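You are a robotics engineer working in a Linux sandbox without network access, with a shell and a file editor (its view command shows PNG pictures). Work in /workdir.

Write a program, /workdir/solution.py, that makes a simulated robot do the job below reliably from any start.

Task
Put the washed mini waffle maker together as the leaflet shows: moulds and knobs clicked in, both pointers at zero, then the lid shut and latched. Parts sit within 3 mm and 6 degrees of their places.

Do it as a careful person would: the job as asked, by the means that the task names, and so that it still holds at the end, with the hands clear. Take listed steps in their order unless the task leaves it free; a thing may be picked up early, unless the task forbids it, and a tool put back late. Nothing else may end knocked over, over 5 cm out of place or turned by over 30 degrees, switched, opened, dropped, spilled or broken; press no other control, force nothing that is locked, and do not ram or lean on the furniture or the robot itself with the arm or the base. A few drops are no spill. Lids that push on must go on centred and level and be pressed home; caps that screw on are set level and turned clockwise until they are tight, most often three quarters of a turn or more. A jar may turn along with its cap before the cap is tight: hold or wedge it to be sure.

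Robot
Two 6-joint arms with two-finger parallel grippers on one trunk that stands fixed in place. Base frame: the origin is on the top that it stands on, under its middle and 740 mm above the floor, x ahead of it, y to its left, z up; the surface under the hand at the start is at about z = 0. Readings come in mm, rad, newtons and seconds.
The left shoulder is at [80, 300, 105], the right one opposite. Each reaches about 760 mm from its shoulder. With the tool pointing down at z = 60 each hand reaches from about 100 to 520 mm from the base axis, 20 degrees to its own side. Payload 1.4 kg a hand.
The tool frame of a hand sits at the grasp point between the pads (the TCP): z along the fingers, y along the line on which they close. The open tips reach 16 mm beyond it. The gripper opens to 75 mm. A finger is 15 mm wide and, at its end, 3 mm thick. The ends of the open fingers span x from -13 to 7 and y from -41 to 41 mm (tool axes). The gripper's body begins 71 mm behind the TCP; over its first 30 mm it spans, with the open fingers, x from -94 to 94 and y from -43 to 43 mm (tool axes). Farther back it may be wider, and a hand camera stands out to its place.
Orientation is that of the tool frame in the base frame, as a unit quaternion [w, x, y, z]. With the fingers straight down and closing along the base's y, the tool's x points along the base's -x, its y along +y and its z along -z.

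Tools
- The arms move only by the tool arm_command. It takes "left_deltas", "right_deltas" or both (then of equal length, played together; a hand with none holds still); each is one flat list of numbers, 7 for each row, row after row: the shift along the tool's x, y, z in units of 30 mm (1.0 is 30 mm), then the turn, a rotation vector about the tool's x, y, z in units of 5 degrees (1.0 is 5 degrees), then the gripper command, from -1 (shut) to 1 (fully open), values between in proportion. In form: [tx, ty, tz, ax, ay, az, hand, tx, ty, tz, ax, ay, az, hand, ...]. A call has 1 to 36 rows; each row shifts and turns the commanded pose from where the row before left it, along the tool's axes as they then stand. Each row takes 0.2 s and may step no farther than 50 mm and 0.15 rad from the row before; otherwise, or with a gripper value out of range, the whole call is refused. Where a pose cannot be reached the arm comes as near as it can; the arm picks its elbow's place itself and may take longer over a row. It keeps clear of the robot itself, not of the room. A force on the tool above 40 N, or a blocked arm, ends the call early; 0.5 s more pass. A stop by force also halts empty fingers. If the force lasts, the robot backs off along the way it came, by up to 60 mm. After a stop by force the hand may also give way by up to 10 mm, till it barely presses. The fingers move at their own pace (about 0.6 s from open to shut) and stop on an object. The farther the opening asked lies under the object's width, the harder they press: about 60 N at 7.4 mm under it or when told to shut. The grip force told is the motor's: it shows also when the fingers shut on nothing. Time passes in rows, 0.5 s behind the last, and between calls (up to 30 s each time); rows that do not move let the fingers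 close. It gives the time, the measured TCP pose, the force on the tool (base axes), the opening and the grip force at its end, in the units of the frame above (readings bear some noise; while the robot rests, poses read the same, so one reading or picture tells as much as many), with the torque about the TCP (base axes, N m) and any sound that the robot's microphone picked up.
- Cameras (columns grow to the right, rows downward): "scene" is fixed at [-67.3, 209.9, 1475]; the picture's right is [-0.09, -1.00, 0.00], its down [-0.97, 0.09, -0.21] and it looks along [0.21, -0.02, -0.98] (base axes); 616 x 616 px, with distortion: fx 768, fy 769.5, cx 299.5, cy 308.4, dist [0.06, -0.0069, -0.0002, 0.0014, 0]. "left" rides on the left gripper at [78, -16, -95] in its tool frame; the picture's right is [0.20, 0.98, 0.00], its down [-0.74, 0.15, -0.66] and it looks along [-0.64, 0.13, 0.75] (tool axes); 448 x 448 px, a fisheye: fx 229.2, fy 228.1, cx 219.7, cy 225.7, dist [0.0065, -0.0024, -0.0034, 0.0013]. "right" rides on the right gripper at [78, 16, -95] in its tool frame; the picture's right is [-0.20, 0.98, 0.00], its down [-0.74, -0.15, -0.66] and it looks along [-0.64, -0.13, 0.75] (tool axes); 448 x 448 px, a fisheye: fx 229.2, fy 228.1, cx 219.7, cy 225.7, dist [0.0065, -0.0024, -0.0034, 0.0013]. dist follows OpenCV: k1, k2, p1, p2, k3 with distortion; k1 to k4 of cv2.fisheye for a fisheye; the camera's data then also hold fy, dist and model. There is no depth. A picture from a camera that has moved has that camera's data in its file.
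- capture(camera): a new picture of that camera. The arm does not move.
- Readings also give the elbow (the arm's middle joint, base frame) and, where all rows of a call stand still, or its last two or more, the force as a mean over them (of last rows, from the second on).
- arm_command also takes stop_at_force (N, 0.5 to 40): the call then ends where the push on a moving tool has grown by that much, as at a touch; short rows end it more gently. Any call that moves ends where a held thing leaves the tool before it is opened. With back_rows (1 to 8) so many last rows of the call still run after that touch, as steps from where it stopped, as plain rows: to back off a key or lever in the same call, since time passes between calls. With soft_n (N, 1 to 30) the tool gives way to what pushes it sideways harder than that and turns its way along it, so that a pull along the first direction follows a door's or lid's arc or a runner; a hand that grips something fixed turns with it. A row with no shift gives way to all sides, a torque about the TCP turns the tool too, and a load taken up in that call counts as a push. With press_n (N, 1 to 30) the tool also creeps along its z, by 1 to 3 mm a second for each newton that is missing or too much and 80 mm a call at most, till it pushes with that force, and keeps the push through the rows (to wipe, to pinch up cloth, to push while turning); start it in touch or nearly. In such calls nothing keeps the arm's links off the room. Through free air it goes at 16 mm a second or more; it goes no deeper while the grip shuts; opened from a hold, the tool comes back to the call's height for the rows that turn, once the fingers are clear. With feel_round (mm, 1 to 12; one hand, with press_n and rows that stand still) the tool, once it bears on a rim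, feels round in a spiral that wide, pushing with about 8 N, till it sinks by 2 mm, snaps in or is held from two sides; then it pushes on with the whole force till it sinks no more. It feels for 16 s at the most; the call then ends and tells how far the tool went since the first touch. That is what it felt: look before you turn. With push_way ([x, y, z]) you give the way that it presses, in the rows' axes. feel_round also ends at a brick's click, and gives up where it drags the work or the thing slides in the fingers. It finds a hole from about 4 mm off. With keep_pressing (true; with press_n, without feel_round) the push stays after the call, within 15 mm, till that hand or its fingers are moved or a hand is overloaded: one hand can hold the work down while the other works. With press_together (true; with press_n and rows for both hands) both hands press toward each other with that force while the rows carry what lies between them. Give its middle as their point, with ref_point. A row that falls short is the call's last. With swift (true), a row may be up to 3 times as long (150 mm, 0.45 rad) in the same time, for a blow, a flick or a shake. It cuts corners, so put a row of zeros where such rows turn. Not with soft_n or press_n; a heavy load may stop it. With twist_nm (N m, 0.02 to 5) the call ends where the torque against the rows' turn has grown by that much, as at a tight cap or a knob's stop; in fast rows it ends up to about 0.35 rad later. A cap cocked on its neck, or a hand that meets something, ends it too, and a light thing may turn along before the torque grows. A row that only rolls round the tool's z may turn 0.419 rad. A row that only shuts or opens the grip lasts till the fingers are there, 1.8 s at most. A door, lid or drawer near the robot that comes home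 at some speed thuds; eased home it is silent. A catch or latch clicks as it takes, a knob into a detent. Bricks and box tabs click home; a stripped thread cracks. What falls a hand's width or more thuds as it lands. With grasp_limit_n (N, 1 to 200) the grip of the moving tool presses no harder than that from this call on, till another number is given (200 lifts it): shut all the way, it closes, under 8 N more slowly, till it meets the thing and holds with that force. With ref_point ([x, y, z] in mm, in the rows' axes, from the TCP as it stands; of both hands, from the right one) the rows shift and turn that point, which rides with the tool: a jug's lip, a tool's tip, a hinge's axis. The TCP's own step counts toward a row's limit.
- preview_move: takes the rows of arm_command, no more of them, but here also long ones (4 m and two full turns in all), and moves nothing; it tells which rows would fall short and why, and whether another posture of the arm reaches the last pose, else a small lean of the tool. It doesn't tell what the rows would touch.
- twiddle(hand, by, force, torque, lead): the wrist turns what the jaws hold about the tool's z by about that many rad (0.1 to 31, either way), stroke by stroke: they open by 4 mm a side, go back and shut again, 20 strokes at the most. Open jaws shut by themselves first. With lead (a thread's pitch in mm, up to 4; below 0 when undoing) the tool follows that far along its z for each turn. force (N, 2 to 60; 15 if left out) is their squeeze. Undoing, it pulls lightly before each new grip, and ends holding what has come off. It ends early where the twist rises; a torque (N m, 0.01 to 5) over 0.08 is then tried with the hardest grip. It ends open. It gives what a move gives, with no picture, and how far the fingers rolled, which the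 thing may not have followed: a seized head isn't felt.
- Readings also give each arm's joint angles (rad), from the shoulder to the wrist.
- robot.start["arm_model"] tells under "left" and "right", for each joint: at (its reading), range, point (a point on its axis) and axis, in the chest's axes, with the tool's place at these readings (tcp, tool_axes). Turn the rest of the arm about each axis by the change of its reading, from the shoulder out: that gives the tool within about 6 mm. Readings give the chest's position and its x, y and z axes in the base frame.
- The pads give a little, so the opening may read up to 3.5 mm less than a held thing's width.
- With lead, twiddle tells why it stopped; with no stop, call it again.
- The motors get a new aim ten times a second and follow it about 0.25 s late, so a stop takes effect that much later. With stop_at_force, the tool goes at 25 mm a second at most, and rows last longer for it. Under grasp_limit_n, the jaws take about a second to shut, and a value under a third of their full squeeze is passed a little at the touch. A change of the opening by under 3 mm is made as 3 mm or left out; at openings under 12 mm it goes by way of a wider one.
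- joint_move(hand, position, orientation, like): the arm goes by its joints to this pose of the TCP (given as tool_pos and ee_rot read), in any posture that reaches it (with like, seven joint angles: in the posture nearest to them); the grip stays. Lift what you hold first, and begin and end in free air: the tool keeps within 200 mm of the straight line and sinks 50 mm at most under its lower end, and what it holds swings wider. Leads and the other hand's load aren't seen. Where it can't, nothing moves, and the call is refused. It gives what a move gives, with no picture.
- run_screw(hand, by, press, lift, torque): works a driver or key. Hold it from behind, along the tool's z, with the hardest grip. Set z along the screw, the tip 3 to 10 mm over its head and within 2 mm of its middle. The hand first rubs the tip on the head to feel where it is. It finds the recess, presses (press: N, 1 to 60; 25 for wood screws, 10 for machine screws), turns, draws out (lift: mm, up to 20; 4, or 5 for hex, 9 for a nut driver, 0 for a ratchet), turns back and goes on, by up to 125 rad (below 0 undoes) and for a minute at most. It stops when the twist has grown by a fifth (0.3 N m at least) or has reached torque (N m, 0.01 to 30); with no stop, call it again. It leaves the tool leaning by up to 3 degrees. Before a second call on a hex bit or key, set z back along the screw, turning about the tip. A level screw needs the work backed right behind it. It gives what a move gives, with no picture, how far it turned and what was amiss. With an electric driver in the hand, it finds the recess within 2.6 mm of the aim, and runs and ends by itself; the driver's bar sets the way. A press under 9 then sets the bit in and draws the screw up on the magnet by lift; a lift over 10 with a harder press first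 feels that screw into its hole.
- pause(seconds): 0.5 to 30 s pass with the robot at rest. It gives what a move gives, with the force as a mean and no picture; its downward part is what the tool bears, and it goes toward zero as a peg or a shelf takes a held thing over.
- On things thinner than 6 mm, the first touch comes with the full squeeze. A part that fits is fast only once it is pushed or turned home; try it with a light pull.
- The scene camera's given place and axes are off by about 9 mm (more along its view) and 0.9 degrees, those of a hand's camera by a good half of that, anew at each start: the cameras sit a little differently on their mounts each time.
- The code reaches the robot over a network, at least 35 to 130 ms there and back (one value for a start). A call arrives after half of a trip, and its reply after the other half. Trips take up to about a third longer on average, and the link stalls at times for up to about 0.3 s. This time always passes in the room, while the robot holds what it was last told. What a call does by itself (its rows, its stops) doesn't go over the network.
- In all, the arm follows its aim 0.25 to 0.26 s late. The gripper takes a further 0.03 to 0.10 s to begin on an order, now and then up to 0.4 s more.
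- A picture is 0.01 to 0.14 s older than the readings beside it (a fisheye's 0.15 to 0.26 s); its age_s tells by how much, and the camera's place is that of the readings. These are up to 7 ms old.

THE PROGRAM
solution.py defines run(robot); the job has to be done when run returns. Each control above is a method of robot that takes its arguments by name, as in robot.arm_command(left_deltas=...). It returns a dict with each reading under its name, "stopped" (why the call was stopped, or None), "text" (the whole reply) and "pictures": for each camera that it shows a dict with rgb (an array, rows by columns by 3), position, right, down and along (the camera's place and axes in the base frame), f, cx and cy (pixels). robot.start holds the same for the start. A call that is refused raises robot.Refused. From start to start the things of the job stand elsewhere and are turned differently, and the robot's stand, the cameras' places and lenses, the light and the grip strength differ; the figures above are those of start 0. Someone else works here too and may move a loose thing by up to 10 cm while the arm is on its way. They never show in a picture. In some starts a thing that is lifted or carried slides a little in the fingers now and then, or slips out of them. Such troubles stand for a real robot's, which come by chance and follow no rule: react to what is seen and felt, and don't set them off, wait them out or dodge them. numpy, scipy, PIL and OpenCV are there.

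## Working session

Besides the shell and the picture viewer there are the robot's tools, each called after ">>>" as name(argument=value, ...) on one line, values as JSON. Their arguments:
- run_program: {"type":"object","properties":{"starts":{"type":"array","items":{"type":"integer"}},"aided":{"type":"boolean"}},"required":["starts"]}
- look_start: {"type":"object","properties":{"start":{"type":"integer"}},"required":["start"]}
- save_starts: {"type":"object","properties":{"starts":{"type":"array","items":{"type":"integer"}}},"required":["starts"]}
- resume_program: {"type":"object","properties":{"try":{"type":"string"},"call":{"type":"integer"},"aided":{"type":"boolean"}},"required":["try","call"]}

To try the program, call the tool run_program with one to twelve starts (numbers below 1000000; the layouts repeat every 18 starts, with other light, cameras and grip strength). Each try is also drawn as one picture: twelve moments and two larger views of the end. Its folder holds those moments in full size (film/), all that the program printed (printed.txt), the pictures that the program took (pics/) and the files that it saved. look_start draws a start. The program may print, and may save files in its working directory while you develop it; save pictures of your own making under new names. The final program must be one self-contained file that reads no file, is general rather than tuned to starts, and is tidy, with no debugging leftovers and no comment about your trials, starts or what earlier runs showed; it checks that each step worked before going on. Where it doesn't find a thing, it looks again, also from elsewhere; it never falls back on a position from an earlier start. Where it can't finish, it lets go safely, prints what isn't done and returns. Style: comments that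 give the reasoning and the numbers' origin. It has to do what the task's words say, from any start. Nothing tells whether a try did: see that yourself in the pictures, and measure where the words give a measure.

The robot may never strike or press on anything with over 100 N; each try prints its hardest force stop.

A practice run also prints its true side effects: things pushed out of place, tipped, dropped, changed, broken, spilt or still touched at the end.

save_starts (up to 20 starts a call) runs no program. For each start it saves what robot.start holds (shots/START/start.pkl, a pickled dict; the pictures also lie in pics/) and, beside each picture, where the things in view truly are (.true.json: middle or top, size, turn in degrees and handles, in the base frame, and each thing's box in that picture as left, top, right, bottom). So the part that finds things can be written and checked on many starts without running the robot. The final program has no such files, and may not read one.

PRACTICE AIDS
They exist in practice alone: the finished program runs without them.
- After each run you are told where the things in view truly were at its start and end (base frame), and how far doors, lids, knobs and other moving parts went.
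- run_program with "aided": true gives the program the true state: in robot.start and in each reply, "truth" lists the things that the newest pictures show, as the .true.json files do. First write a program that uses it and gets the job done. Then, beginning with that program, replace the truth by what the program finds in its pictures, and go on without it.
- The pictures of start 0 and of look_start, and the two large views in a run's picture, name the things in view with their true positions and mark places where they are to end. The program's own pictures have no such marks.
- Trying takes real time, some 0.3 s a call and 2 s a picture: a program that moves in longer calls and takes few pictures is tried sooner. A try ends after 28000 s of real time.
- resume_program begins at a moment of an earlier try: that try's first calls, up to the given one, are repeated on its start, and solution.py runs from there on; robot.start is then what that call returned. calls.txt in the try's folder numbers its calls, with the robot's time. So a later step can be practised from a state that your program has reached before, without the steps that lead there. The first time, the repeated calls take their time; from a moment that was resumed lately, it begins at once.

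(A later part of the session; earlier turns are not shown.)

```bash
cd /workdir && cat src/30_vision.py src/40_maker.py
```

```text
# --------------------------------------------------------------------------- pictures and edges
# There is no depth, but every thing's shape is known. A thing is found by laying short pieces of
# its edges ("marks") over a picture and moving them until they lie on the picture's edges.
# A mark is a row: point (3), direction along the edge (3), direction across it (3), kind, half length.

LINE, BRIGHTER, DARKER, EITHER = 0, 1, -1, 2    # a dark line, or a step toward the "across" side


def edge(start, end, across, kind, spacing=9.0):
    start, end = np.array(start, float), np.array(end, float)
    length = np.linalg.norm(end - start)
    count = max(1, round(length / spacing))
    return np.array([np.r_[start + (end - start) * (i + 0.5) / count, (end - start) / length, across,
                           kind, length / count / 2] for i in range(count)])


def rectangle(half_x, half_y, z, side, kind, corner=2.0, spacing=9.0):
    """The four straight sides; "across" points outward (side 1) or inward (side -1)."""
    x, y = half_x - corner, half_y - corner
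    return np.vstack([edge((s * half_x, -y, z), (s * half_x, y, z), (s * side, 0, 0), kind, spacing)
                      for s in (1, -1)] +
                     [edge((-x, s * half_y, z), (x, s * half_y, z), (0, s * side, 0), kind, spacing)
                      for s in (1, -1)])


def circle(radius, z, side, kind, count=16):
    angles = (np.arange(count) + 0.5) * 2 * np.pi / count
    return np.array([[radius * c, radius * s, z, -s, c, 0, side * c, side * s, 0, kind, 1.5]
                     for c, s in zip(np.cos(angles), np.sin(angles))])


def moved(pose, marks):
    turn = pose[:3, :3].T
    return np.hstack([carry(pose, marks[:, :3]), marks[:, 3:6] @ turn, marks[:, 6:9] @ turn, marks[:, 9:]])


def facing(marks, eye):
    """Sine of the angle under which the eye sees the wall that each mark's "across" stands on."""
    sight = eye - marks[:, :3]
    return (sight * marks[:, 6:9]).sum(1) / np.linalg.norm(sight, axis=1)


# Outline of the left hand's fingers as its camera sees it, in the tool's axes with the fingers
# shut: side, ends of the edge, outward direction, least opening at which it shows.
FINGER_EDGES = [
    (1, (6.2, 22.56, -65.8), (6.09, 22.67, -52.96), (0, 1, 0), 0),
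    (1, (6.37, 21.28, -48.15), (6.97, 5.02, -10.86), (0, 1, 0), 0),
    (1, (7.24, 4.42, -4.47), (7.22, 1.43, 12.13), (0, 1, 0), 0),
    (1, (-50.11, 2.84, -34.51), (-7.18, -0.33, 10.75), (0, -1, 0), 8),
    (1, (6.98, -23.46, -65.38), (6.59, -33.85, -65.48), (0, 0, 1), 55),
    (-1, (4.7, -26.02, -57.76), (4.93, -8.0, -15.08), (0, -1, 0), 0),
    (-1, (4.68, -6.44, -8.86), (4.5, -3.12, 10.0), (0, -1, 0), 0),
    (-1, (-51.64, -1.65, -36.15), (-9.7, 0.91, 10.59), (0, 1, 0), 44),
    (-1, (1.12, -24.05, -63.19), (-25.18, -23.73, -63.36), (0, -1, -0.3), 44)]
FINGER_HULL = np.array([[7, 0, 16], [7, 3, 16], [-3, 0, 16], [-3, 3, 16], [7, 27, -60], [-55, 27, -60],
                        [-55, 0, -40], [7, 0, -70], [7, 27, -72]], float)


class View:
    """A picture of a hand's fisheye camera, with the readings that belong to it."""

    def __init__(self, arm, picture):
        self.arm, self.q, self.width = arm, arm.q.copy(), arm.width
        self.rgb = np.ascontiguousarray(picture["rgb"])
        self.gray = self.rgb.astype(np.float32).mean(2)
        self.focal = np.array([picture["f"], picture["fy"]])
        self.centre = np.array([picture["cx"], picture["cy"]])
        self.dist = picture["dist"]
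        self._free = None

    @property
    def camera(self):
        return self.arm.model(self.q) @ self.arm.mount

    def project(self, camera, points):
        local = (np.asarray(points, float) - camera[:3, 3]) @ camera[:3, :3]
        radius = np.hypot(local[..., 0], local[..., 1]) + 1e-9
        angle = np.arctan2(radius, local[..., 2])
        square, k = np.minimum(angle, 1.4) ** 2, self.dist
        bent = angle * (1 + square * (k[0] + square * (k[1] + square * (k[2] + square * k[3]))))
        return local[..., :2] * (bent / radius)[..., None] * self.focal + self.centre

    @property
    def free(self):
        """Pixels inside the lens's circle that show neither the fingers nor the gripper's body."""
        if self._free is None:
            mask = np.ones(self.gray.shape, np.uint8)
            cv2.circle(mask, tuple(np.round(self.centre).astype(int).tolist()), 252, 0, -1)
            body = [[x, y, z] for x in (-94, 8) for y in (-43, 0, 43) for z in (-68, -150)]
            fingers = [(FINGER_HULL + [0, self.width / 2, 0]) * [1, side, 1] for side in (1, -1)]
            for solid in fingers + [body]:
                outline = cv2.convexHull(self.project(self.arm.mount, solid).astype(np.int32))
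                cv2.fillConvexPoly(mask, outline, 1)
            mask[[0, -1]] = mask[:, [0, -1]] = 1
            self._free = cv2.dilate(mask, np.ones((7, 7), np.uint8)) == 0
        return self._free

    def shows(self, camera, points):
        pixel = np.round(self.project(camera, points)).astype(int).clip(0, len(self.gray) - 1)
        return self.free[pixel[..., 1], pixel[..., 0]]

    def sample(self, image, pixels, how=cv2.INTER_CUBIC):
        grid = pixels.reshape(len(pixels), -1, 2).astype(np.float32)
        values = cv2.remap(image, grid, None, how, borderMode=cv2.BORDER_REPLICATE)
        return values.reshape(pixels.shape[:-1] + image.shape[2:])

    def find_edges(self, camera, marks, reach):
        """For each mark, the best edge of its kind within reach (pixels) across it: its place,
        the direction across in the picture, and its contrast relative to the brightness there."""
        blur, fine = max(0.8, reach / 5), 0.5
        along = marks[:, None, 3:6] * marks[:, 10, None, None] * np.linspace(-0.8, 0.8, 5)[:, None]
        pixels = self.project(camera, marks[:, None, :3] + along)
        across = (pixels[:, 4] - pixels[:, 0])[:, ::-1] * [-1, 1]
        across /= np.linalg.norm(across, axis=1, keepdims=True) + 1e-9
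        side = self.project(camera, marks[:, :3] + marks[:, 6:9] / 2) - pixels[:, 2]
        across *= np.where((side * across).sum(1, keepdims=True) < 0, -1, 1)
        steps = np.arange(-reach - 3, reach + 3.01, fine)
        profile = self.sample(self.gray, pixels[:, :, None] + across[:, None, None] * steps[:, None]).mean(1)
        slope = gaussian_filter1d(profile, blur / fine, order=1) * blur / fine
        bend = gaussian_filter1d(profile, blur / fine, order=2) * (blur / fine) ** 2
        kind = marks[:, 9:10]
        signal = np.where(kind == LINE, bend, np.where(kind == EITHER, np.abs(slope), slope * kind))
        contrast = (signal - (kind == LINE) * np.abs(slope) / 2) / (gaussian_filter1d(profile, 6) + 10)
        peak = (signal >= np.roll(signal, 1, 1)) & (signal > np.roll(signal, -1, 1)) & (np.abs(steps) <= reach)
        merit = np.where(peak, contrast * np.exp(-0.5 * (steps / reach) ** 2), 0)
        row, best = np.arange(len(marks)), merit.argmax(1).clip(1, len(steps) - 2)
        before, top, after = (signal[row, best + i] for i in (-1, 0, 1))
        offset = steps[best] + fine * np.clip((before - after) / np.minimum(2 * (before + after) - 4 * top, -1e-9), -1, 1)
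        return pixels[:, 2] + across * offset[:, None], across, np.where(merit[row, best] > 0, contrast[row, best], 0)


class Fit:
    """A thing's pose after fitting its marks to one or more views.

    sights(pose) lists (view, camera, marks in the thing's own frame). The pose may leave the prior
    by about spread (mm and degrees, in the thing's axes). The search narrows by reaches.
    """

    def __init__(self, sights, prior, spread, reaches, start=None, faint=0.04):
        stiffness = 1 / np.r_[spread[:3], np.radians(spread[3:])] ** 2
        nudges = [from_six(six) for six in np.diag([0.1, 0.1, 0.1, 0.001, 0.001, 0.001])]
        self.pose = prior if start is None else start
        self.share, self.count, self.error = 0.0, 0, np.full(6, np.inf)
        for reach in reaches:
            rows, used = [], sights(self.pose)
            for view, camera, marks in used:
                if len(marks):
                    local = inv(self.pose) @ camera
                    found, across, contrast = view.find_edges(local, marks, reach)
                    misses = [((view.project(inv(nudge) @ local, marks[:, :3]) - found) * across).sum(1)
                              for nudge in [np.eye(4)] + nudges]
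                    rows.append(np.column_stack([contrast] + misses))
            if not rows:
                return
            rows = np.vstack(rows)
            trust, miss = np.minimum(rows[:, 0] / faint, 1), rows[:, 1]
            slopes = (rows[:, 2:] - miss[:, None]) / [0.1, 0.1, 0.1, 0.001, 0.001, 0.001]
            off, step = to_six(inv(prior) @ self.pose), np.zeros(6)
            for scale in reach * np.array([0.6, 0.4, 0.3, 0.2, 0.2, 0.2]):
                # Cauchy weights: marks that found the wrong edge soon count for nothing.
                weight = trust ** 2 / (1 + ((miss + slopes @ step) / scale) ** 2) / (2 * scale) ** 2
                normal = slopes.T @ (slopes * weight[:, None]) + np.diag(stiffness)
                step = -np.linalg.solve(normal, slopes.T @ (weight * miss) + stiffness * off)
            self.pose = self.pose @ from_six(step)
        self.marks = np.vstack([marks for _, _, marks in used])
        self.hits = (np.abs(miss + slopes @ step) < 0.7) & (trust > 0.5)
        self.share, self.count = self.hits.mean(), int(self.hits.sum())
        self.covariance = np.linalg.inv(normal)
        self.error = np.sqrt(np.diag(self.covariance))


def calibrate_mount(arm, views):
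    """Where the camera sits on the hand, from the outline of the dark fingers at several openings."""
    mirror = np.eye(4) if arm.hand == "left" else MIRROR
    nominal = MOUNT[arm.hand]
    # The fitted thing is the hand, in a frame at the nominal camera, where the mount's errors arise.
    sights = [(view, np.eye(4), moved(inv(nominal) @ mirror, np.vstack(
        [moved(shift(y=side * view.width / 2), edge(a, b, out, BRIGHTER, 6.0))
         for side, a, b, out, least in FINGER_EDGES if view.width >= least]))) for view in views]
    fit = Fit(lambda pose: sights, np.eye(4), (6, 6, 6, 0.5, 0.5, 0.5), (25, 15, 8, 4, 3, 2), faint=0.15)
    if fit.share < 0.5:
        raise Trouble("the %s camera does not make out its fingers" % arm.hand)
    arm.mount = nominal @ inv(fit.pose)
    for view in views:
        view._free = None
    return fit


# --------------------------------------------------------------------------- the maker
# Its frame: origin on the table under the middle of the base's four mould seats, x away from the
# panel, y away from the lid. The sizes were measured from pictures of it.

FLOOR = 37.0                # height of the plates, on which the parts sit
RIM = 3.0                   # height of the rims round the seats
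LID_SEATS = shift(0.5, -183.3, -0.8)
HINGE = shift(0, -91.7, 51)
LATCH = shift(-116.5, 0, 46.5)      # the hinge of the latch's flap, which lies open toward -x
HINGE_BLOCKS = solid(np.eye(4), (-90, 98), (-105, -78), (20, 56))
LEAN = 28.0                 # the leaflets' lean from upright
CORNERS = [(1, 1), (1, -1), (-1, 1), (-1, -1)]


def seat_marks():
    """The walls of the seats' rims, which show as dark lines."""
    z = FLOOR + RIM / 2
    mould = np.vstack([rectangle(27.35, 27.35, z, -1, LINE), rectangle(30.05, 30.05, z, 1, LINE)])
    cup = np.vstack([circle(13.4, z, -1, LINE, 14), circle(15.9, z, 1, LINE, 14)])
    trough = np.vstack([rectangle(11.35, 34.45, z, -1, LINE), rectangle(14.0, 37.05, z, 1, LINE)])
    return np.vstack([moved(shift(35 * x, 35 * y), mould) for x, y in CORNERS] +
                     [moved(LID_SEATS @ shift(35 * x, 35 * y), mould) for x, y in CORNERS] +
                     [moved(shift(84 * x, 57.8 * y), cup) for x, y in CORNERS] +
                     [moved(shift(84 * x), trough) for x in (1, -1)])


SEAT_MARKS = seat_marks()


def maker_sight(view, pose, seated=(), held=None):
    """The marks of the open maker that a view should show: the rims, and the tops of the seated parts."""
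    local = inv(pose) @ view.camera
    eye = local[:3, 3]
    solids = [HINGE_BLOCKS] + ([held.solid(inv(pose) @ view.arm.model(view.q), 2)] if held else [])
    parts = [part.solid(grow=1) for part in seated]
    # A wall shows as a line only if it is about half a pixel wide or more.
    wide = facing(SEAT_MARKS, eye) * RIM * view.focal[0] / np.linalg.norm(SEAT_MARKS[:, :3] - eye, axis=1)
    groups = [(SEAT_MARKS[wide > 0.55], parts)]
    for i, part in enumerate(seated):
        marks = part.kind.marks(carry(inv(part.pose), eye))
        groups.append((moved(part.pose, marks[marks[:, 2] > 5]), parts[:i] + parts[i + 1:]))
    marks = np.vstack([marks[~hidden(np.array(solids + others), eye, marks[:, :3])] for marks, others in groups])
    return view, view.camera, marks[view.shows(local, marks[:, :3])]


def plan_view(view, camera, centre, half, z, step):
    """Pixels of the points of a level square grid; rows run along x, columns along y."""
    offsets = np.arange(-half, half + step / 2, step)
    x, y = np.meshgrid(centre[0] + offsets, centre[1] + offsets, indexing="ij")
    points = np.stack([x, y, np.full_like(x, z)], -1)
    return points, view.project(camera, points)


def search_maker(view, seated=(), held=None):
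    """Find the maker anywhere in a view: match the pattern of its rims, seen from above, then fit."""
    step, half = 2.0, 380
    points, pixels = plan_view(view, view.camera, view.arm.model(view.q)[:2, 3], half, FLOOR, step)
    log = np.log(view.gray + 10)
    lines = np.clip(cv2.morphologyEx(cv2.GaussianBlur(log, (0, 0), 0.7), cv2.MORPH_BLACKHAT, np.ones((5, 5))), 0, 0.25)
    seen = view.shows(view.camera, points)
    plan = view.sample(cv2.GaussianBlur(lines, (0, 0), 0.7), pixels, cv2.INTER_LINEAR) * seen
    weight = cv2.GaussianBlur(seen.astype(np.float32), (0, 0), 6) + 1e-3
    plan = cv2.GaussianBlur((plan - cv2.GaussianBlur(plan, (0, 0), 6) / weight) * seen, (0, 0), 1.5)
    middle, size, guesses = shift(y=-88), 100, []
    for yaw in range(-30, 31, 3):
        for scale in (0.93, 1.0, 1.07):     # the camera's height is not yet known well
            cells = np.round(carry(spin(z=yaw) @ inv(middle), SEAT_MARKS[:, :3]) * scale / step).astype(int) + size
            pattern = np.zeros((2 * size + 1,) * 2, np.float32)
            np.add.at(pattern, (cells[:, 0], cells[:, 1]), 1)
            score = cv2.matchTemplate(plan, pattern, cv2.TM_CCORR)
            i, j = np.unravel_index(score.argmax(), score.shape)
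            eye = view.camera[:3, 3]
            x, y, z = eye + (points[i + size, j + size] - eye) / scale
            guesses.append((score[i, j], flat(x, y, yaw, z - FLOOR) @ inv(middle)))
    guesses.sort(key=lambda guess: -guess[0])
    fits = [Fit(lambda pose: [maker_sight(view, pose, seated, held)], guess, (20, 20, 20, 5, 5, 5),
                (10, 6, 4, 3, 2, 2))
            for _, guess in guesses[:12]]
    return max(fits, key=lambda fit: fit.count)


def calibrate_arm(arm, sightings):
    """Joint offsets, lean of the base and the maker's place from (joint angles, camera pose in the
    maker's frame) pairs. The maker stands level on the table, which fixes heights and tilts."""
    foot = shift(*arm.foot)
    # Spread of the unknowns: six joints and two leans (rad), the base's height (mm).
    spread = np.array([0.01, 0.03, 0.03, 0.03, 0.03, 0.08, 0.015, 0.015, 3.0])

    def misses(values):
        arm.offsets = values[:6]
        arm.base = foot @ from_six(np.r_[0, 0, values[8], values[6:8], 0]) @ inv(foot)
        maker = flat(*values[9:])
        errors = [to_six(inv(maker @ camera @ inv(arm.mount)) @ arm.model(q)) for q, camera in sightings]
        return np.r_[(np.array(errors) / [0.7, 0.7, 0.7, 0.004, 0.004, 0.004]).ravel(), values[:9] / spread]

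    q, camera = sightings[0]
    first = arm.model(q) @ arm.mount @ inv(camera)
    best = least_squares(misses, np.r_[np.zeros(9), first[:2, 3], yaw_of(first)], loss="soft_l1",
                         x_scale=np.r_[spread, 5, 5, 1])
    return flat(*best.x[9:]), np.sqrt(np.mean(misses(best.x) ** 2))


def find_wall(views, maker):
    """The side wall's foot as a line y = y0 + slope * x: a step from the bright table to the duller
    wall that lies in the same place in all views, unlike the arm's shadows."""
    nearest = carry(maker, [[104, 77, 0], [-151, 77, 0]])[:, 1].max()
    xs, ys = np.arange(40.0, 500.0, 6.0), np.arange(nearest - 40, nearest + 200, 2.0)
    best = (0.0, nearest + 15, 0.0)
    for slope in np.arange(-0.08, 0.081, 0.01):
        x, y = np.meshgrid(xs, ys, indexing="ij")
        points = np.stack([x, y + slope * (x - maker[0, 3]), np.zeros_like(x)], -1)
        total, count = np.zeros(len(ys)), np.full(len(ys), 25.0)
        for view in views:
            eye = view.camera[:3, 3]
            over = carry(inv(maker), points + (eye - points) * (FLOOR + 8) / eye[2])
            seen = view.shows(view.camera, points) & (np.linalg.norm(points - eye, axis=2) < 2 * eye[2])
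            seen &= (over[..., 1] > 82) | (over[..., 0] < -156)
            light = view.sample(np.log(view.gray + 10), view.project(view.camera, points), cv2.INTER_LINEAR)
            step = -gaussian_filter1d(light, 1.0, order=1)
            total += (np.clip(step, -0.04, 0.04) * seen).sum(0)
            count += seen.sum(0)
        score = total / count * (ys > nearest)
        best = max(best, (score.max(), ys[score.argmax()], slope))
    return best


def find_leaflets(views, maker, wall):
    """The leaflets behind the work: x of their foot, and y of both sides of the gap between them.
    Their plane is the one on which the views' prints agree; the gap is the dull stretch in it."""
    views = [view for view in views if view.camera[0, 2] > 0.2]
    lights = [np.log(view.gray + 10) for view in views]
    inks = [np.clip(cv2.GaussianBlur(light, (0, 0), 1.5) - cv2.GaussianBlur(light, (0, 0), 6), -0.2, 0.2)
            for light in lights]

    def stack(images, x, ys, ups):
        y, up = np.meshgrid(ys, ups)
        points = carry(shift(x) @ spin(y=LEAN), np.stack([0 * y, y, up], -1))
        seen = np.array([view.shows(view.camera, points) & (np.linalg.norm(points - view.camera[:3, 3], axis=2) < 420)
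                         for view in views])
        return seen * np.array([view.sample(image, view.project(view.camera, points), cv2.INTER_LINEAR)
                                for view, image in zip(views, images)]), seen.sum(0)

    def agreement(x):
        ink, count = stack(inks, x, np.arange(wall - 500, wall, 3.0), np.arange(0, 300, 3.0))
        own = (ink ** 2).sum(0)
        return ((ink.sum(0) ** 2 - own) / np.maximum(count - 1, 1)).sum() / ((own * (count > 1)).sum() + 10)

    rough = max(maker[0, 3] + np.arange(100, 290, 8.0), key=agreement)
    x = max(rough + np.arange(-6, 7, 3.0), key=agreement)
    ys = np.arange(wall - 300, wall - 850, -3.0)
    light, count = stack(lights, x, ys, np.arange(90, 260, 3.0))
    light, seen = light.sum(0) / np.maximum(count, 1), (count > 0).sum(0) > 5
    paper = np.array([np.percentile(column[rows > 0], 80) for column, rows in zip(light.T[seen], count.T[seen])])
    dull = np.r_[0, np.cumsum(np.mean(np.percentile(paper, (20, 80))) - paper)]
    first, last = np.unravel_index(np.triu(dull - dull[:, None]).argmax(), (len(dull),) * 2)
    return x, ys[seen][first], ys[seen][last - 1]
```

```bash
cd /workdir && cat src/50_parts.py src/60_room.py
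```

```text
# --------------------------------------------------------------------------- the parts
# A part's frame: origin in the middle of its underside, z up. A trough is long in y, and a knob's
# pointer lies along x, so that each part is in place when it has its seat's frame.

MOULD_FOOT = np.vstack([rectangle(26.8, 26.8, 0, 1, BRIGHTER, 6.5, 6)] +
                       [moved(spin(z=turn) @ shift(20.3, 20.3), circle(6.5, 0, 1, BRIGHTER, 8)[:2])
                        for turn in range(0, 360, 90)])
MOULD_TOP = moved(shift(z=14), MOULD_FOOT)
MOULD_HOLLOW = circle(24.8, 14, 1, BRIGHTER, 36)
MOULD_STUDS = np.vstack([moved(shift(x, y), rectangle(2.2, 2.2, 11.9, 1, DARKER, 0.5))
                         for x in (-18, -6, 6, 18) for y in (-18, -6, 6, 18) if abs(x) + abs(y) < 30])
TROUGH_MOUTH, TROUGH_FOOT = rectangle(9.85, 32.95, 15, 1, BRIGHTER, 3, 4), rectangle(10.7, 33.7, 0, 1, BRIGHTER, 4, 4)
CUP_MOUTH = circle(11.75, 16, 1, BRIGHTER, 24)
KNOB_TOP, KNOB_FOOT = circle(13.15, 17.1, 1, EITHER, 24), circle(13.5, 0, 1, EITHER, 24)
KNOB_POINTER = np.vstack([edge((1.5, 1.45 * s, 18.2), (12, 1.45 * s, 18.2), (0, s, 0), BRIGHTER, 2.5)
                          for s in (1, -1)])


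def mould_marks(eye):
    """A mould is darker than what is round it, and its hollow is darker than its top. From afar the
    studs' tops show only against their near sides."""
    top, wall = MOULD_TOP.copy(), facing(MOULD_TOP, eye)
    top[wall > 0, 9] = EITHER
    studs = (facing(MOULD_STUDS, eye) > 0.25) | (np.linalg.norm(eye) < 210)
    return np.vstack([top[(wall < 0) | (wall > 0.2)], MOULD_FOOT[wall > 0.05], MOULD_HOLLOW, MOULD_STUDS[studs]])


def trough_marks(eye):
    """A trough's walls are dull, but its steel floor may mirror the lamp behind the near rim."""
    mouth = TROUGH_MOUTH.copy()
    mouth[facing(mouth, eye) > 0.1, 9] = EITHER
    return np.vstack([mouth, TROUGH_FOOT[facing(TROUGH_FOOT, eye) > 0.25]])


def knob_marks(eye):
    return np.vstack([KNOB_TOP, KNOB_FOOT[facing(KNOB_FOOT, eye) > 0.2], KNOB_POINTER])


class Kind:
    """A kind of part: half its size in plan, its height, the turn after which it looks the same
    (0 if round), its marks as seen from an eye, and whether it clicks into its seat."""

    def __init__(self, name, half, height, period, marks, clicks):
        self.name, self.half, self.height, self.period = name, np.array(half), height, period
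        self.marks, self.clicks = marks, clicks
        self.round = period in (0, 360)
        self.rounding = half[0] if self.round else 3.0
        # The others are of steel 1.1 mm thick, whose rim may mirror something dark and so widen the mouth.
        self.rims = (0.0,) if clicks else (0.0, 1.1)


MOULD = Kind("mould", (27, 27), 14, 90, mould_marks, True)
TROUGH = Kind("drip trough", (11, 34), 15, 180, trough_marks, False)
CUP = Kind("corner cup", (13, 13), 16, 0, lambda eye: CUP_MOUTH, False)
HEAT = Kind("heat knob", (13.5, 13.5), 18, 360, knob_marks, True)
TIMER = Kind("timer knob", (13.5, 13.5), 18, 360, knob_marks, True)


SURE = 0.55                 # a part's weight from half its marks at 170 mm, or all at 340 mm


class Part:
    """A part at a pose; its weight says how well it has been seen there."""

    def __init__(self, kind, pose, weight=0.0):
        self.kind, self.pose, self.weight = kind, pose, weight

    @property
    def on_maker(self):
        return self.pose[2, 3] > 20

    def solid(self, base=np.eye(4), grow=0.0):
        x, y = self.kind.half + grow
        return solid(base @ self.pose, (-x, x), (-y, y), (0, self.kind.height + grow), self.kind.rounding + grow)

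    def outline(self):
        """Points round its underside."""
        if self.kind.round:
            return carry(self.pose, circle(self.kind.half[0], 0, 1, 0, 12)[:, :3])
        return carry(self.pose, rectangle(*self.kind.half, 0, 1, 0, -1, 7)[:, :3])


def part_sight(view, camera, kind, pose, solids=(), rim=0.0):
    local = inv(pose) @ camera
    marks = kind.marks(local[:3, 3]).copy()
    marks[:, :3] += rim * marks[:, 6:9] * (marks[:, 2:3] > 5)
    return view, camera, marks[view.shows(local, marks[:, :3]) & ~hidden(solids, camera[:3, 3], carry(pose, marks[:, :3]))]


def fit_part(view, kind, guess, solids=(), reaches=(5, 3, 2, 2), sink=1.5):
    """Fit a part that stands level; sink is the doubt (mm) about the height that it stands at."""
    camera = view.camera
    spread = (8, 8, sink, 0.3, 0.3, 10 if kind.period else 0.1)
    return max((Fit(lambda pose: [part_sight(view, camera, kind, pose, solids, rim)], guess, spread, reaches)
                for rim in kind.rims), key=lambda fit: fit.count)


def colours(view, camera, pose, points):
    return view.sample(view.rgb, view.project(camera, carry(pose, points))[None], cv2.INTER_LINEAR)[0].astype(float)


def pointer_of(view, camera, pose):
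    """Direction of the darkest ray on a knob's top, how much darker it is than the rest of the
    top, and how uneven that rest is (both as logarithms)."""
    angles = np.radians(np.arange(0, 360, 5))
    rays = np.array([[r * np.cos(a), r * np.sin(a), 18] for a in angles for r in (4, 6, 8, 10)])
    light = np.log(colours(view, camera, pose, rays).max(1) + 10).reshape(len(angles), -1)
    best = light.mean(1).argmin()
    rest = np.abs(wrap(np.degrees(angles - angles[best]))) > 40
    return np.degrees(angles[best]), np.median(np.median(light[rest], 0) - light[best]), light[rest].std()


def confirm(view, kind, guess, solids):
    """The part that a candidate really is, or None. Colours are taken against the surroundings,
    so that the light and the camera's cast drop out."""
    camera, (x, y), grid = view.camera, kind.half, np.linspace(-0.6, 0.6, 5)
    inner = np.log(colours(view, camera, guess, [[a * x, b * y, kind.height] for a in grid for b in grid]) + 5)
    outer = np.log(colours(view, camera, guess, rectangle(x + 7, y + 7, kind.height / 2, 1, 0, 4, 5)[:, :3]) + 5)
    tint = np.median(inner, 0) - np.percentile(outer, 70, axis=0)
    warmth, on_table = tint[0] - tint[2], guess[2, 3] < 10
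    if kind is TIMER:
        turn, dark, uneven = pointer_of(view, camera, guess)
        if dark < 0.2 or uneven > 0.15:
            return None
        kind, guess = HEAT if warmth > 0.5 else TIMER, guess @ spin(z=turn)
    elif abs(warmth) > 0.3 or (kind is MOULD and on_table and tint.mean() > -0.5):
        return None
    elif kind is CUP and inner.mean(1).std() < 0.15:        # bright steel always shows a glint
        return None
    fit = fit_part(view, kind, guess, solids, sink=1.5 if kind is TROUGH and on_table else 3)
    whole = len(kind.marks(carry(inv(fit.pose), camera[:3, 3])))
    if fit.share < {MOULD: 0.55, TROUGH: 0.55}.get(kind, 0.68) or fit.count < (0.4 if kind is CUP else 0.45) * whole:
        return None
    if kind is TROUGH:      # any two long edges look like its sides, so both ends have to show
        for side in (1, -1):
            end = fit.marks[side * fit.marks[:, 7] > 0.5]
            if not len(end) or (view.find_edges(inv(fit.pose) @ camera, end, 4)[2] > 0.04).sum() < 3:
                return None
    if kind.period == 360:
        turn, dark, uneven = pointer_of(view, camera, fit.pose)
        if abs(wrap(turn)) > 12 or dark < 0.3 or uneven > 0.08:
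            return None
    distance = np.linalg.norm(fit.pose[:3, 3] - camera[:3, 3])
    return Part(kind, flat(*fit.pose[:2, 3], yaw_of(fit.pose), fit.pose[2, 3]), (fit.count / whole * 250 / distance) ** 2)


def find_parts(view, solids, z=0.0):
    """The parts that a view shows upright at height z. Large ones come first, since their details
    resemble small ones."""
    eye, parts, taken = view.camera[:3, 3], [], []
    order = [MOULD, TIMER, TROUGH, CUP]
    for kind, guess, _ in sorted(candidates(view, z), key=lambda found: (order.index(found[0]), -found[2])):
        top = carry(guess, [[0, 0, kind.height]])
        if hidden(np.array(taken), eye, top)[0] or hidden(solids, eye, Part(kind, guess).outline() + [0, 0, 15]).mean() > 0.6:
            continue
        part = confirm(view, kind, guess, solids)
        if part:
            parts.append(part)
            taken.append(part.solid(grow=8))
    return parts


def candidates(view, z=0.0):
    """Places where the edges seen from above resemble a part: (kind, pose, score)."""
    camera, step, fields = view.camera, 1.5, []
    for level in (z, z + 15):       # the parts' feet and their tops
        points, pixels = plan_view(view, camera, camera[:2, 3], 1.7 * (camera[2, 3] - z - 15), level, step)
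        gx, gy = np.gradient(cv2.GaussianBlur(view.sample(np.log(view.gray + 10), pixels, cv2.INTER_LINEAR), (0, 0), 0.7))
        # Every clear edge counts alike, however strong: shadows and glints change contrast a lot.
        fields.append(np.array([gx, gy]) * view.shows(camera, points) / (np.hypot(gx, gy) + 0.025))
    feet, tops = fields
    toward = (camera[:2, 3] - points[..., :2]).astype(np.float32)

    def match(images, marks, values):
        """Mean over the marks of the images times the marks' values, for each place in the plan."""
        cells = np.round(marks[:, :2] / step).astype(int)
        reach, score = np.abs(cells).max(), 0
        for image, weights in zip(images, values):
            pattern = np.zeros((2 * reach + 1,) * 2, np.float32)
            np.add.at(pattern, tuple(cells.T + reach), weights / len(marks))
            score = score + cv2.filter2D(image, -1, pattern)
        return score

    def dark_top(marks):
        return match(tops, marks, marks[:, 6:8].T)

    def any_top(marks):
        """With the edges' angles doubled, it is all one which side is brighter."""
        def doubled(x, y):
            return np.array([x * x - y * y, 2 * x * y]) / (np.hypot(x, y) + 1e-6)
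        return match(doubled(*tops), marks, doubled(*marks[:, 6:8].T))

    def silhouette(marks):
        """The outline of a dull box is its foot on the near sides and its top on the far ones."""
        score = 0
        for normal in np.unique(marks[:, 6:8], axis=0).astype(np.float32):
            side, field = marks[marks[:, 6:8] @ normal > 0.9], np.where(toward @ normal > 0, feet, tops)
            score = score + match([field[0] * normal[0] + field[1] * normal[1]], side, [len(side) / len(marks)])
        return score

    shapes = [(MOULD, 10, np.vstack([rectangle(27, 27, 0, 1, 0, 5, 1.5), circle(24.2, 0, 1, 0, 100)]), dark_top, 0.3),
              (TROUGH, 6, rectangle(10.5, 33.5, 0, 1, 0, 2, 1.5), silhouette, 0.6),
              (CUP, 1, circle(12.1, 0, 1, 0, 100), dark_top, 0.45), (TIMER, 360, circle(13.3, 0, 1, 0, 100), any_top, 0.3)]
    found = []
    for kind, turn, outline, score, least in shapes:
        yaws = range(0, max(kind.period, 1), turn)
        scores = [score(moved(spin(z=yaw), outline)) for yaw in yaws]
        best, which = np.max(scores, 0), np.argmax(scores, 0)
        for i, j in np.argwhere((best > least) & (best == cv2.dilate(best, np.ones((13, 13))))):
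            found.append((kind, flat(*points[i, j, :2], yaws[which[i, j]], z), best[i, j]))
    return found

# --------------------------------------------------------------------------- the room
# The hand as points with a radius, in the tool's axes. The radii hold a margin that grows with the
# distance from the fingertips, which is all that the camera guides.

# Sections of a finger: z, x of its sloping front edge (the back edge is at 7), thickness, margin.
FINGER = np.array([(x, y, z, margin) for z, front, thick, margin in (
    (16, -3, 3, 0), (11, -8, 3.7, 0), (6, -13, 4.5, 0), (-3, -21, 6, 1), (-12, -30, 8, 2), (-24, -41, 14, 3),
    (-35, -51, 19, 4), (-47, -85, 28, 5), (-64, -85, 28, 5)) for x in np.linspace(front, 7, 3) for y in (0, thick)])
PALM = np.array([(x, y, z, 6) for x in (-94, -60, -26, 8) for y in (-43, 0, 43) for z in (-62, -82)] +
                [(-44, 0, z, 36) for z in (-100, -130, -160)] +         # the roll joint's housing
                [(85, -16, -95, 23), (50, -16, -95, 18)])               # the camera and its stalk
TABLE = solid(np.eye(4), (-900, 900), (-900, 900), (-99, 0))


def hinged(angle):
    """How the lid has moved, in the maker's frame, when it is raised by this angle (180 is shut)."""
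    return HINGE @ spin(x=-angle) @ inv(HINGE)


def arm_points(arm, q, opening):
    """Points (x, y, z, radius) of the hand and of the wrist, whose motor stands out 90 mm."""
    pose, axes, points = arm.kin.chain(q + arm.offsets)
    finger = FINGER + [0, opening / 2, 0, 0]
    hand = np.vstack([finger, finger * [1, -1, 1, 1], PALM])
    middle = points[5] + axes[5] * ((points[4] - points[5]) @ axes[5])
    ring = [middle + 90 * axes[4] + 32 * (np.cos(a) * axes[3] + np.sin(a) * np.cross(axes[4], axes[3]))
            for a in np.arange(8) * np.pi / 4]
    places = np.vstack([carry(pose, hand[:, :3]), ring, points[3], (points[2] + points[3]) / 2])
    return np.column_stack([carry(arm.base, places), np.r_[hand[:, 3], [6] * 8, 48, 40]])


class Room:
    """What is known of the surroundings, to keep the arm clear of them."""

    def __init__(self, foot):
        self.maker, self.lid = None, 0.0
        self.loose, self.seated = [], []        # in the base frame and in the maker's
        self.rightmost = np.inf                 # right of all parts lie other people's things
        self.gap = None                         # the middle of the gap between the leaflets
        self.wall = None                        # y of the side wall
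        # The robot's mast, and the plate and the housing of the arm's own foot.
        self.fixed = [solid(np.eye(4), (-50, 50), (-50, 50), (0, 400), 50),
                      solid(shift(*foot), (-35, 35), (-100, 100), (0, 5)),
                      solid(shift(*foot), (-40, 40), (-40, 40), (0, 110), 40)]

    def add_wall(self, y, slope):
        self.wall = y
        self.fixed.append(solid(flat(self.maker[0, 3], y, np.degrees(slope)), (-900, 900), (-2, 300), (0, 900)))

    def add_leaflets(self, x, left_end, right_start):
        """Two leaflets on deep stands, in one plane with a gap between."""
        self.gap = np.array([x, (left_end + right_start) / 2])
        for ys in ((left_end - 4, 900), (-900, right_start + 4)):
            self.fixed.append(solid(shift(x) @ spin(y=LEAN), (-5, 250), ys, (-140, 305)))

    def maker_solids(self, lid=None):
        pose, turned = self.maker, self.maker @ hinged(self.lid if lid is None else lid)
        return [solid(pose, (-151, 104), (-77, 77), (0, 38), 10),           # the base
                solid(pose, (-90, 98), (-105, -78), (20, 56)),              # the hinge
                solid(turned, (-102, 102), (-260.5, -105), (2, 36), 10),
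                solid(turned, (-112, -100), (-198, -169), (29, 35)),        # the lid's tab
                solid(turned, (-21, 21), (-294, -258), (20, 33)),           # its handle
                solid(pose, (-147, -113), (-15, 15), (38, 54))]             # the latch

    def overhangs(self, part):
        """Whether the open lid's tab or handle would catch a part as it is lifted off the table."""
        return not part.on_maker and distances(np.array(self.maker_solids()[3:5]), part.outline() + [0, 0, 30]).min() < 6

    def standing(self):
        """All but the loose parts."""
        if self.maker is None:
            return np.array(self.fixed)
        seated = [part.solid(self.maker @ hinged(self.lid if part.pose[1, 3] < HINGE[1, 3] else 0))
                  for part in self.seated]
        return np.array(self.fixed + self.maker_solids() + seated)

    def things(self, without=None):
        loose = [part.solid() for part in self.loose if part is not without and part.weight > SURE]
        return np.vstack([self.standing(), *loose])

    def solids(self, without=None):
        return np.vstack([TABLE, self.things(without)])


def clearance(arm, q, opening, solids, held=None):
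    """Least distance of the arm, and of the part in its fingers, from the solids and from its own
    shoulder, less the margins."""
    points = arm_points(arm, q, opening)
    if held is not None:
        outline = carry(arm.model(q), held.outline())
        points = np.vstack([points, np.column_stack([outline, np.zeros(len(outline))])])
    return min((distances(solids, points[:, :3]) - points[:, 3]).min(), arm.leeway(q) - 3)
```

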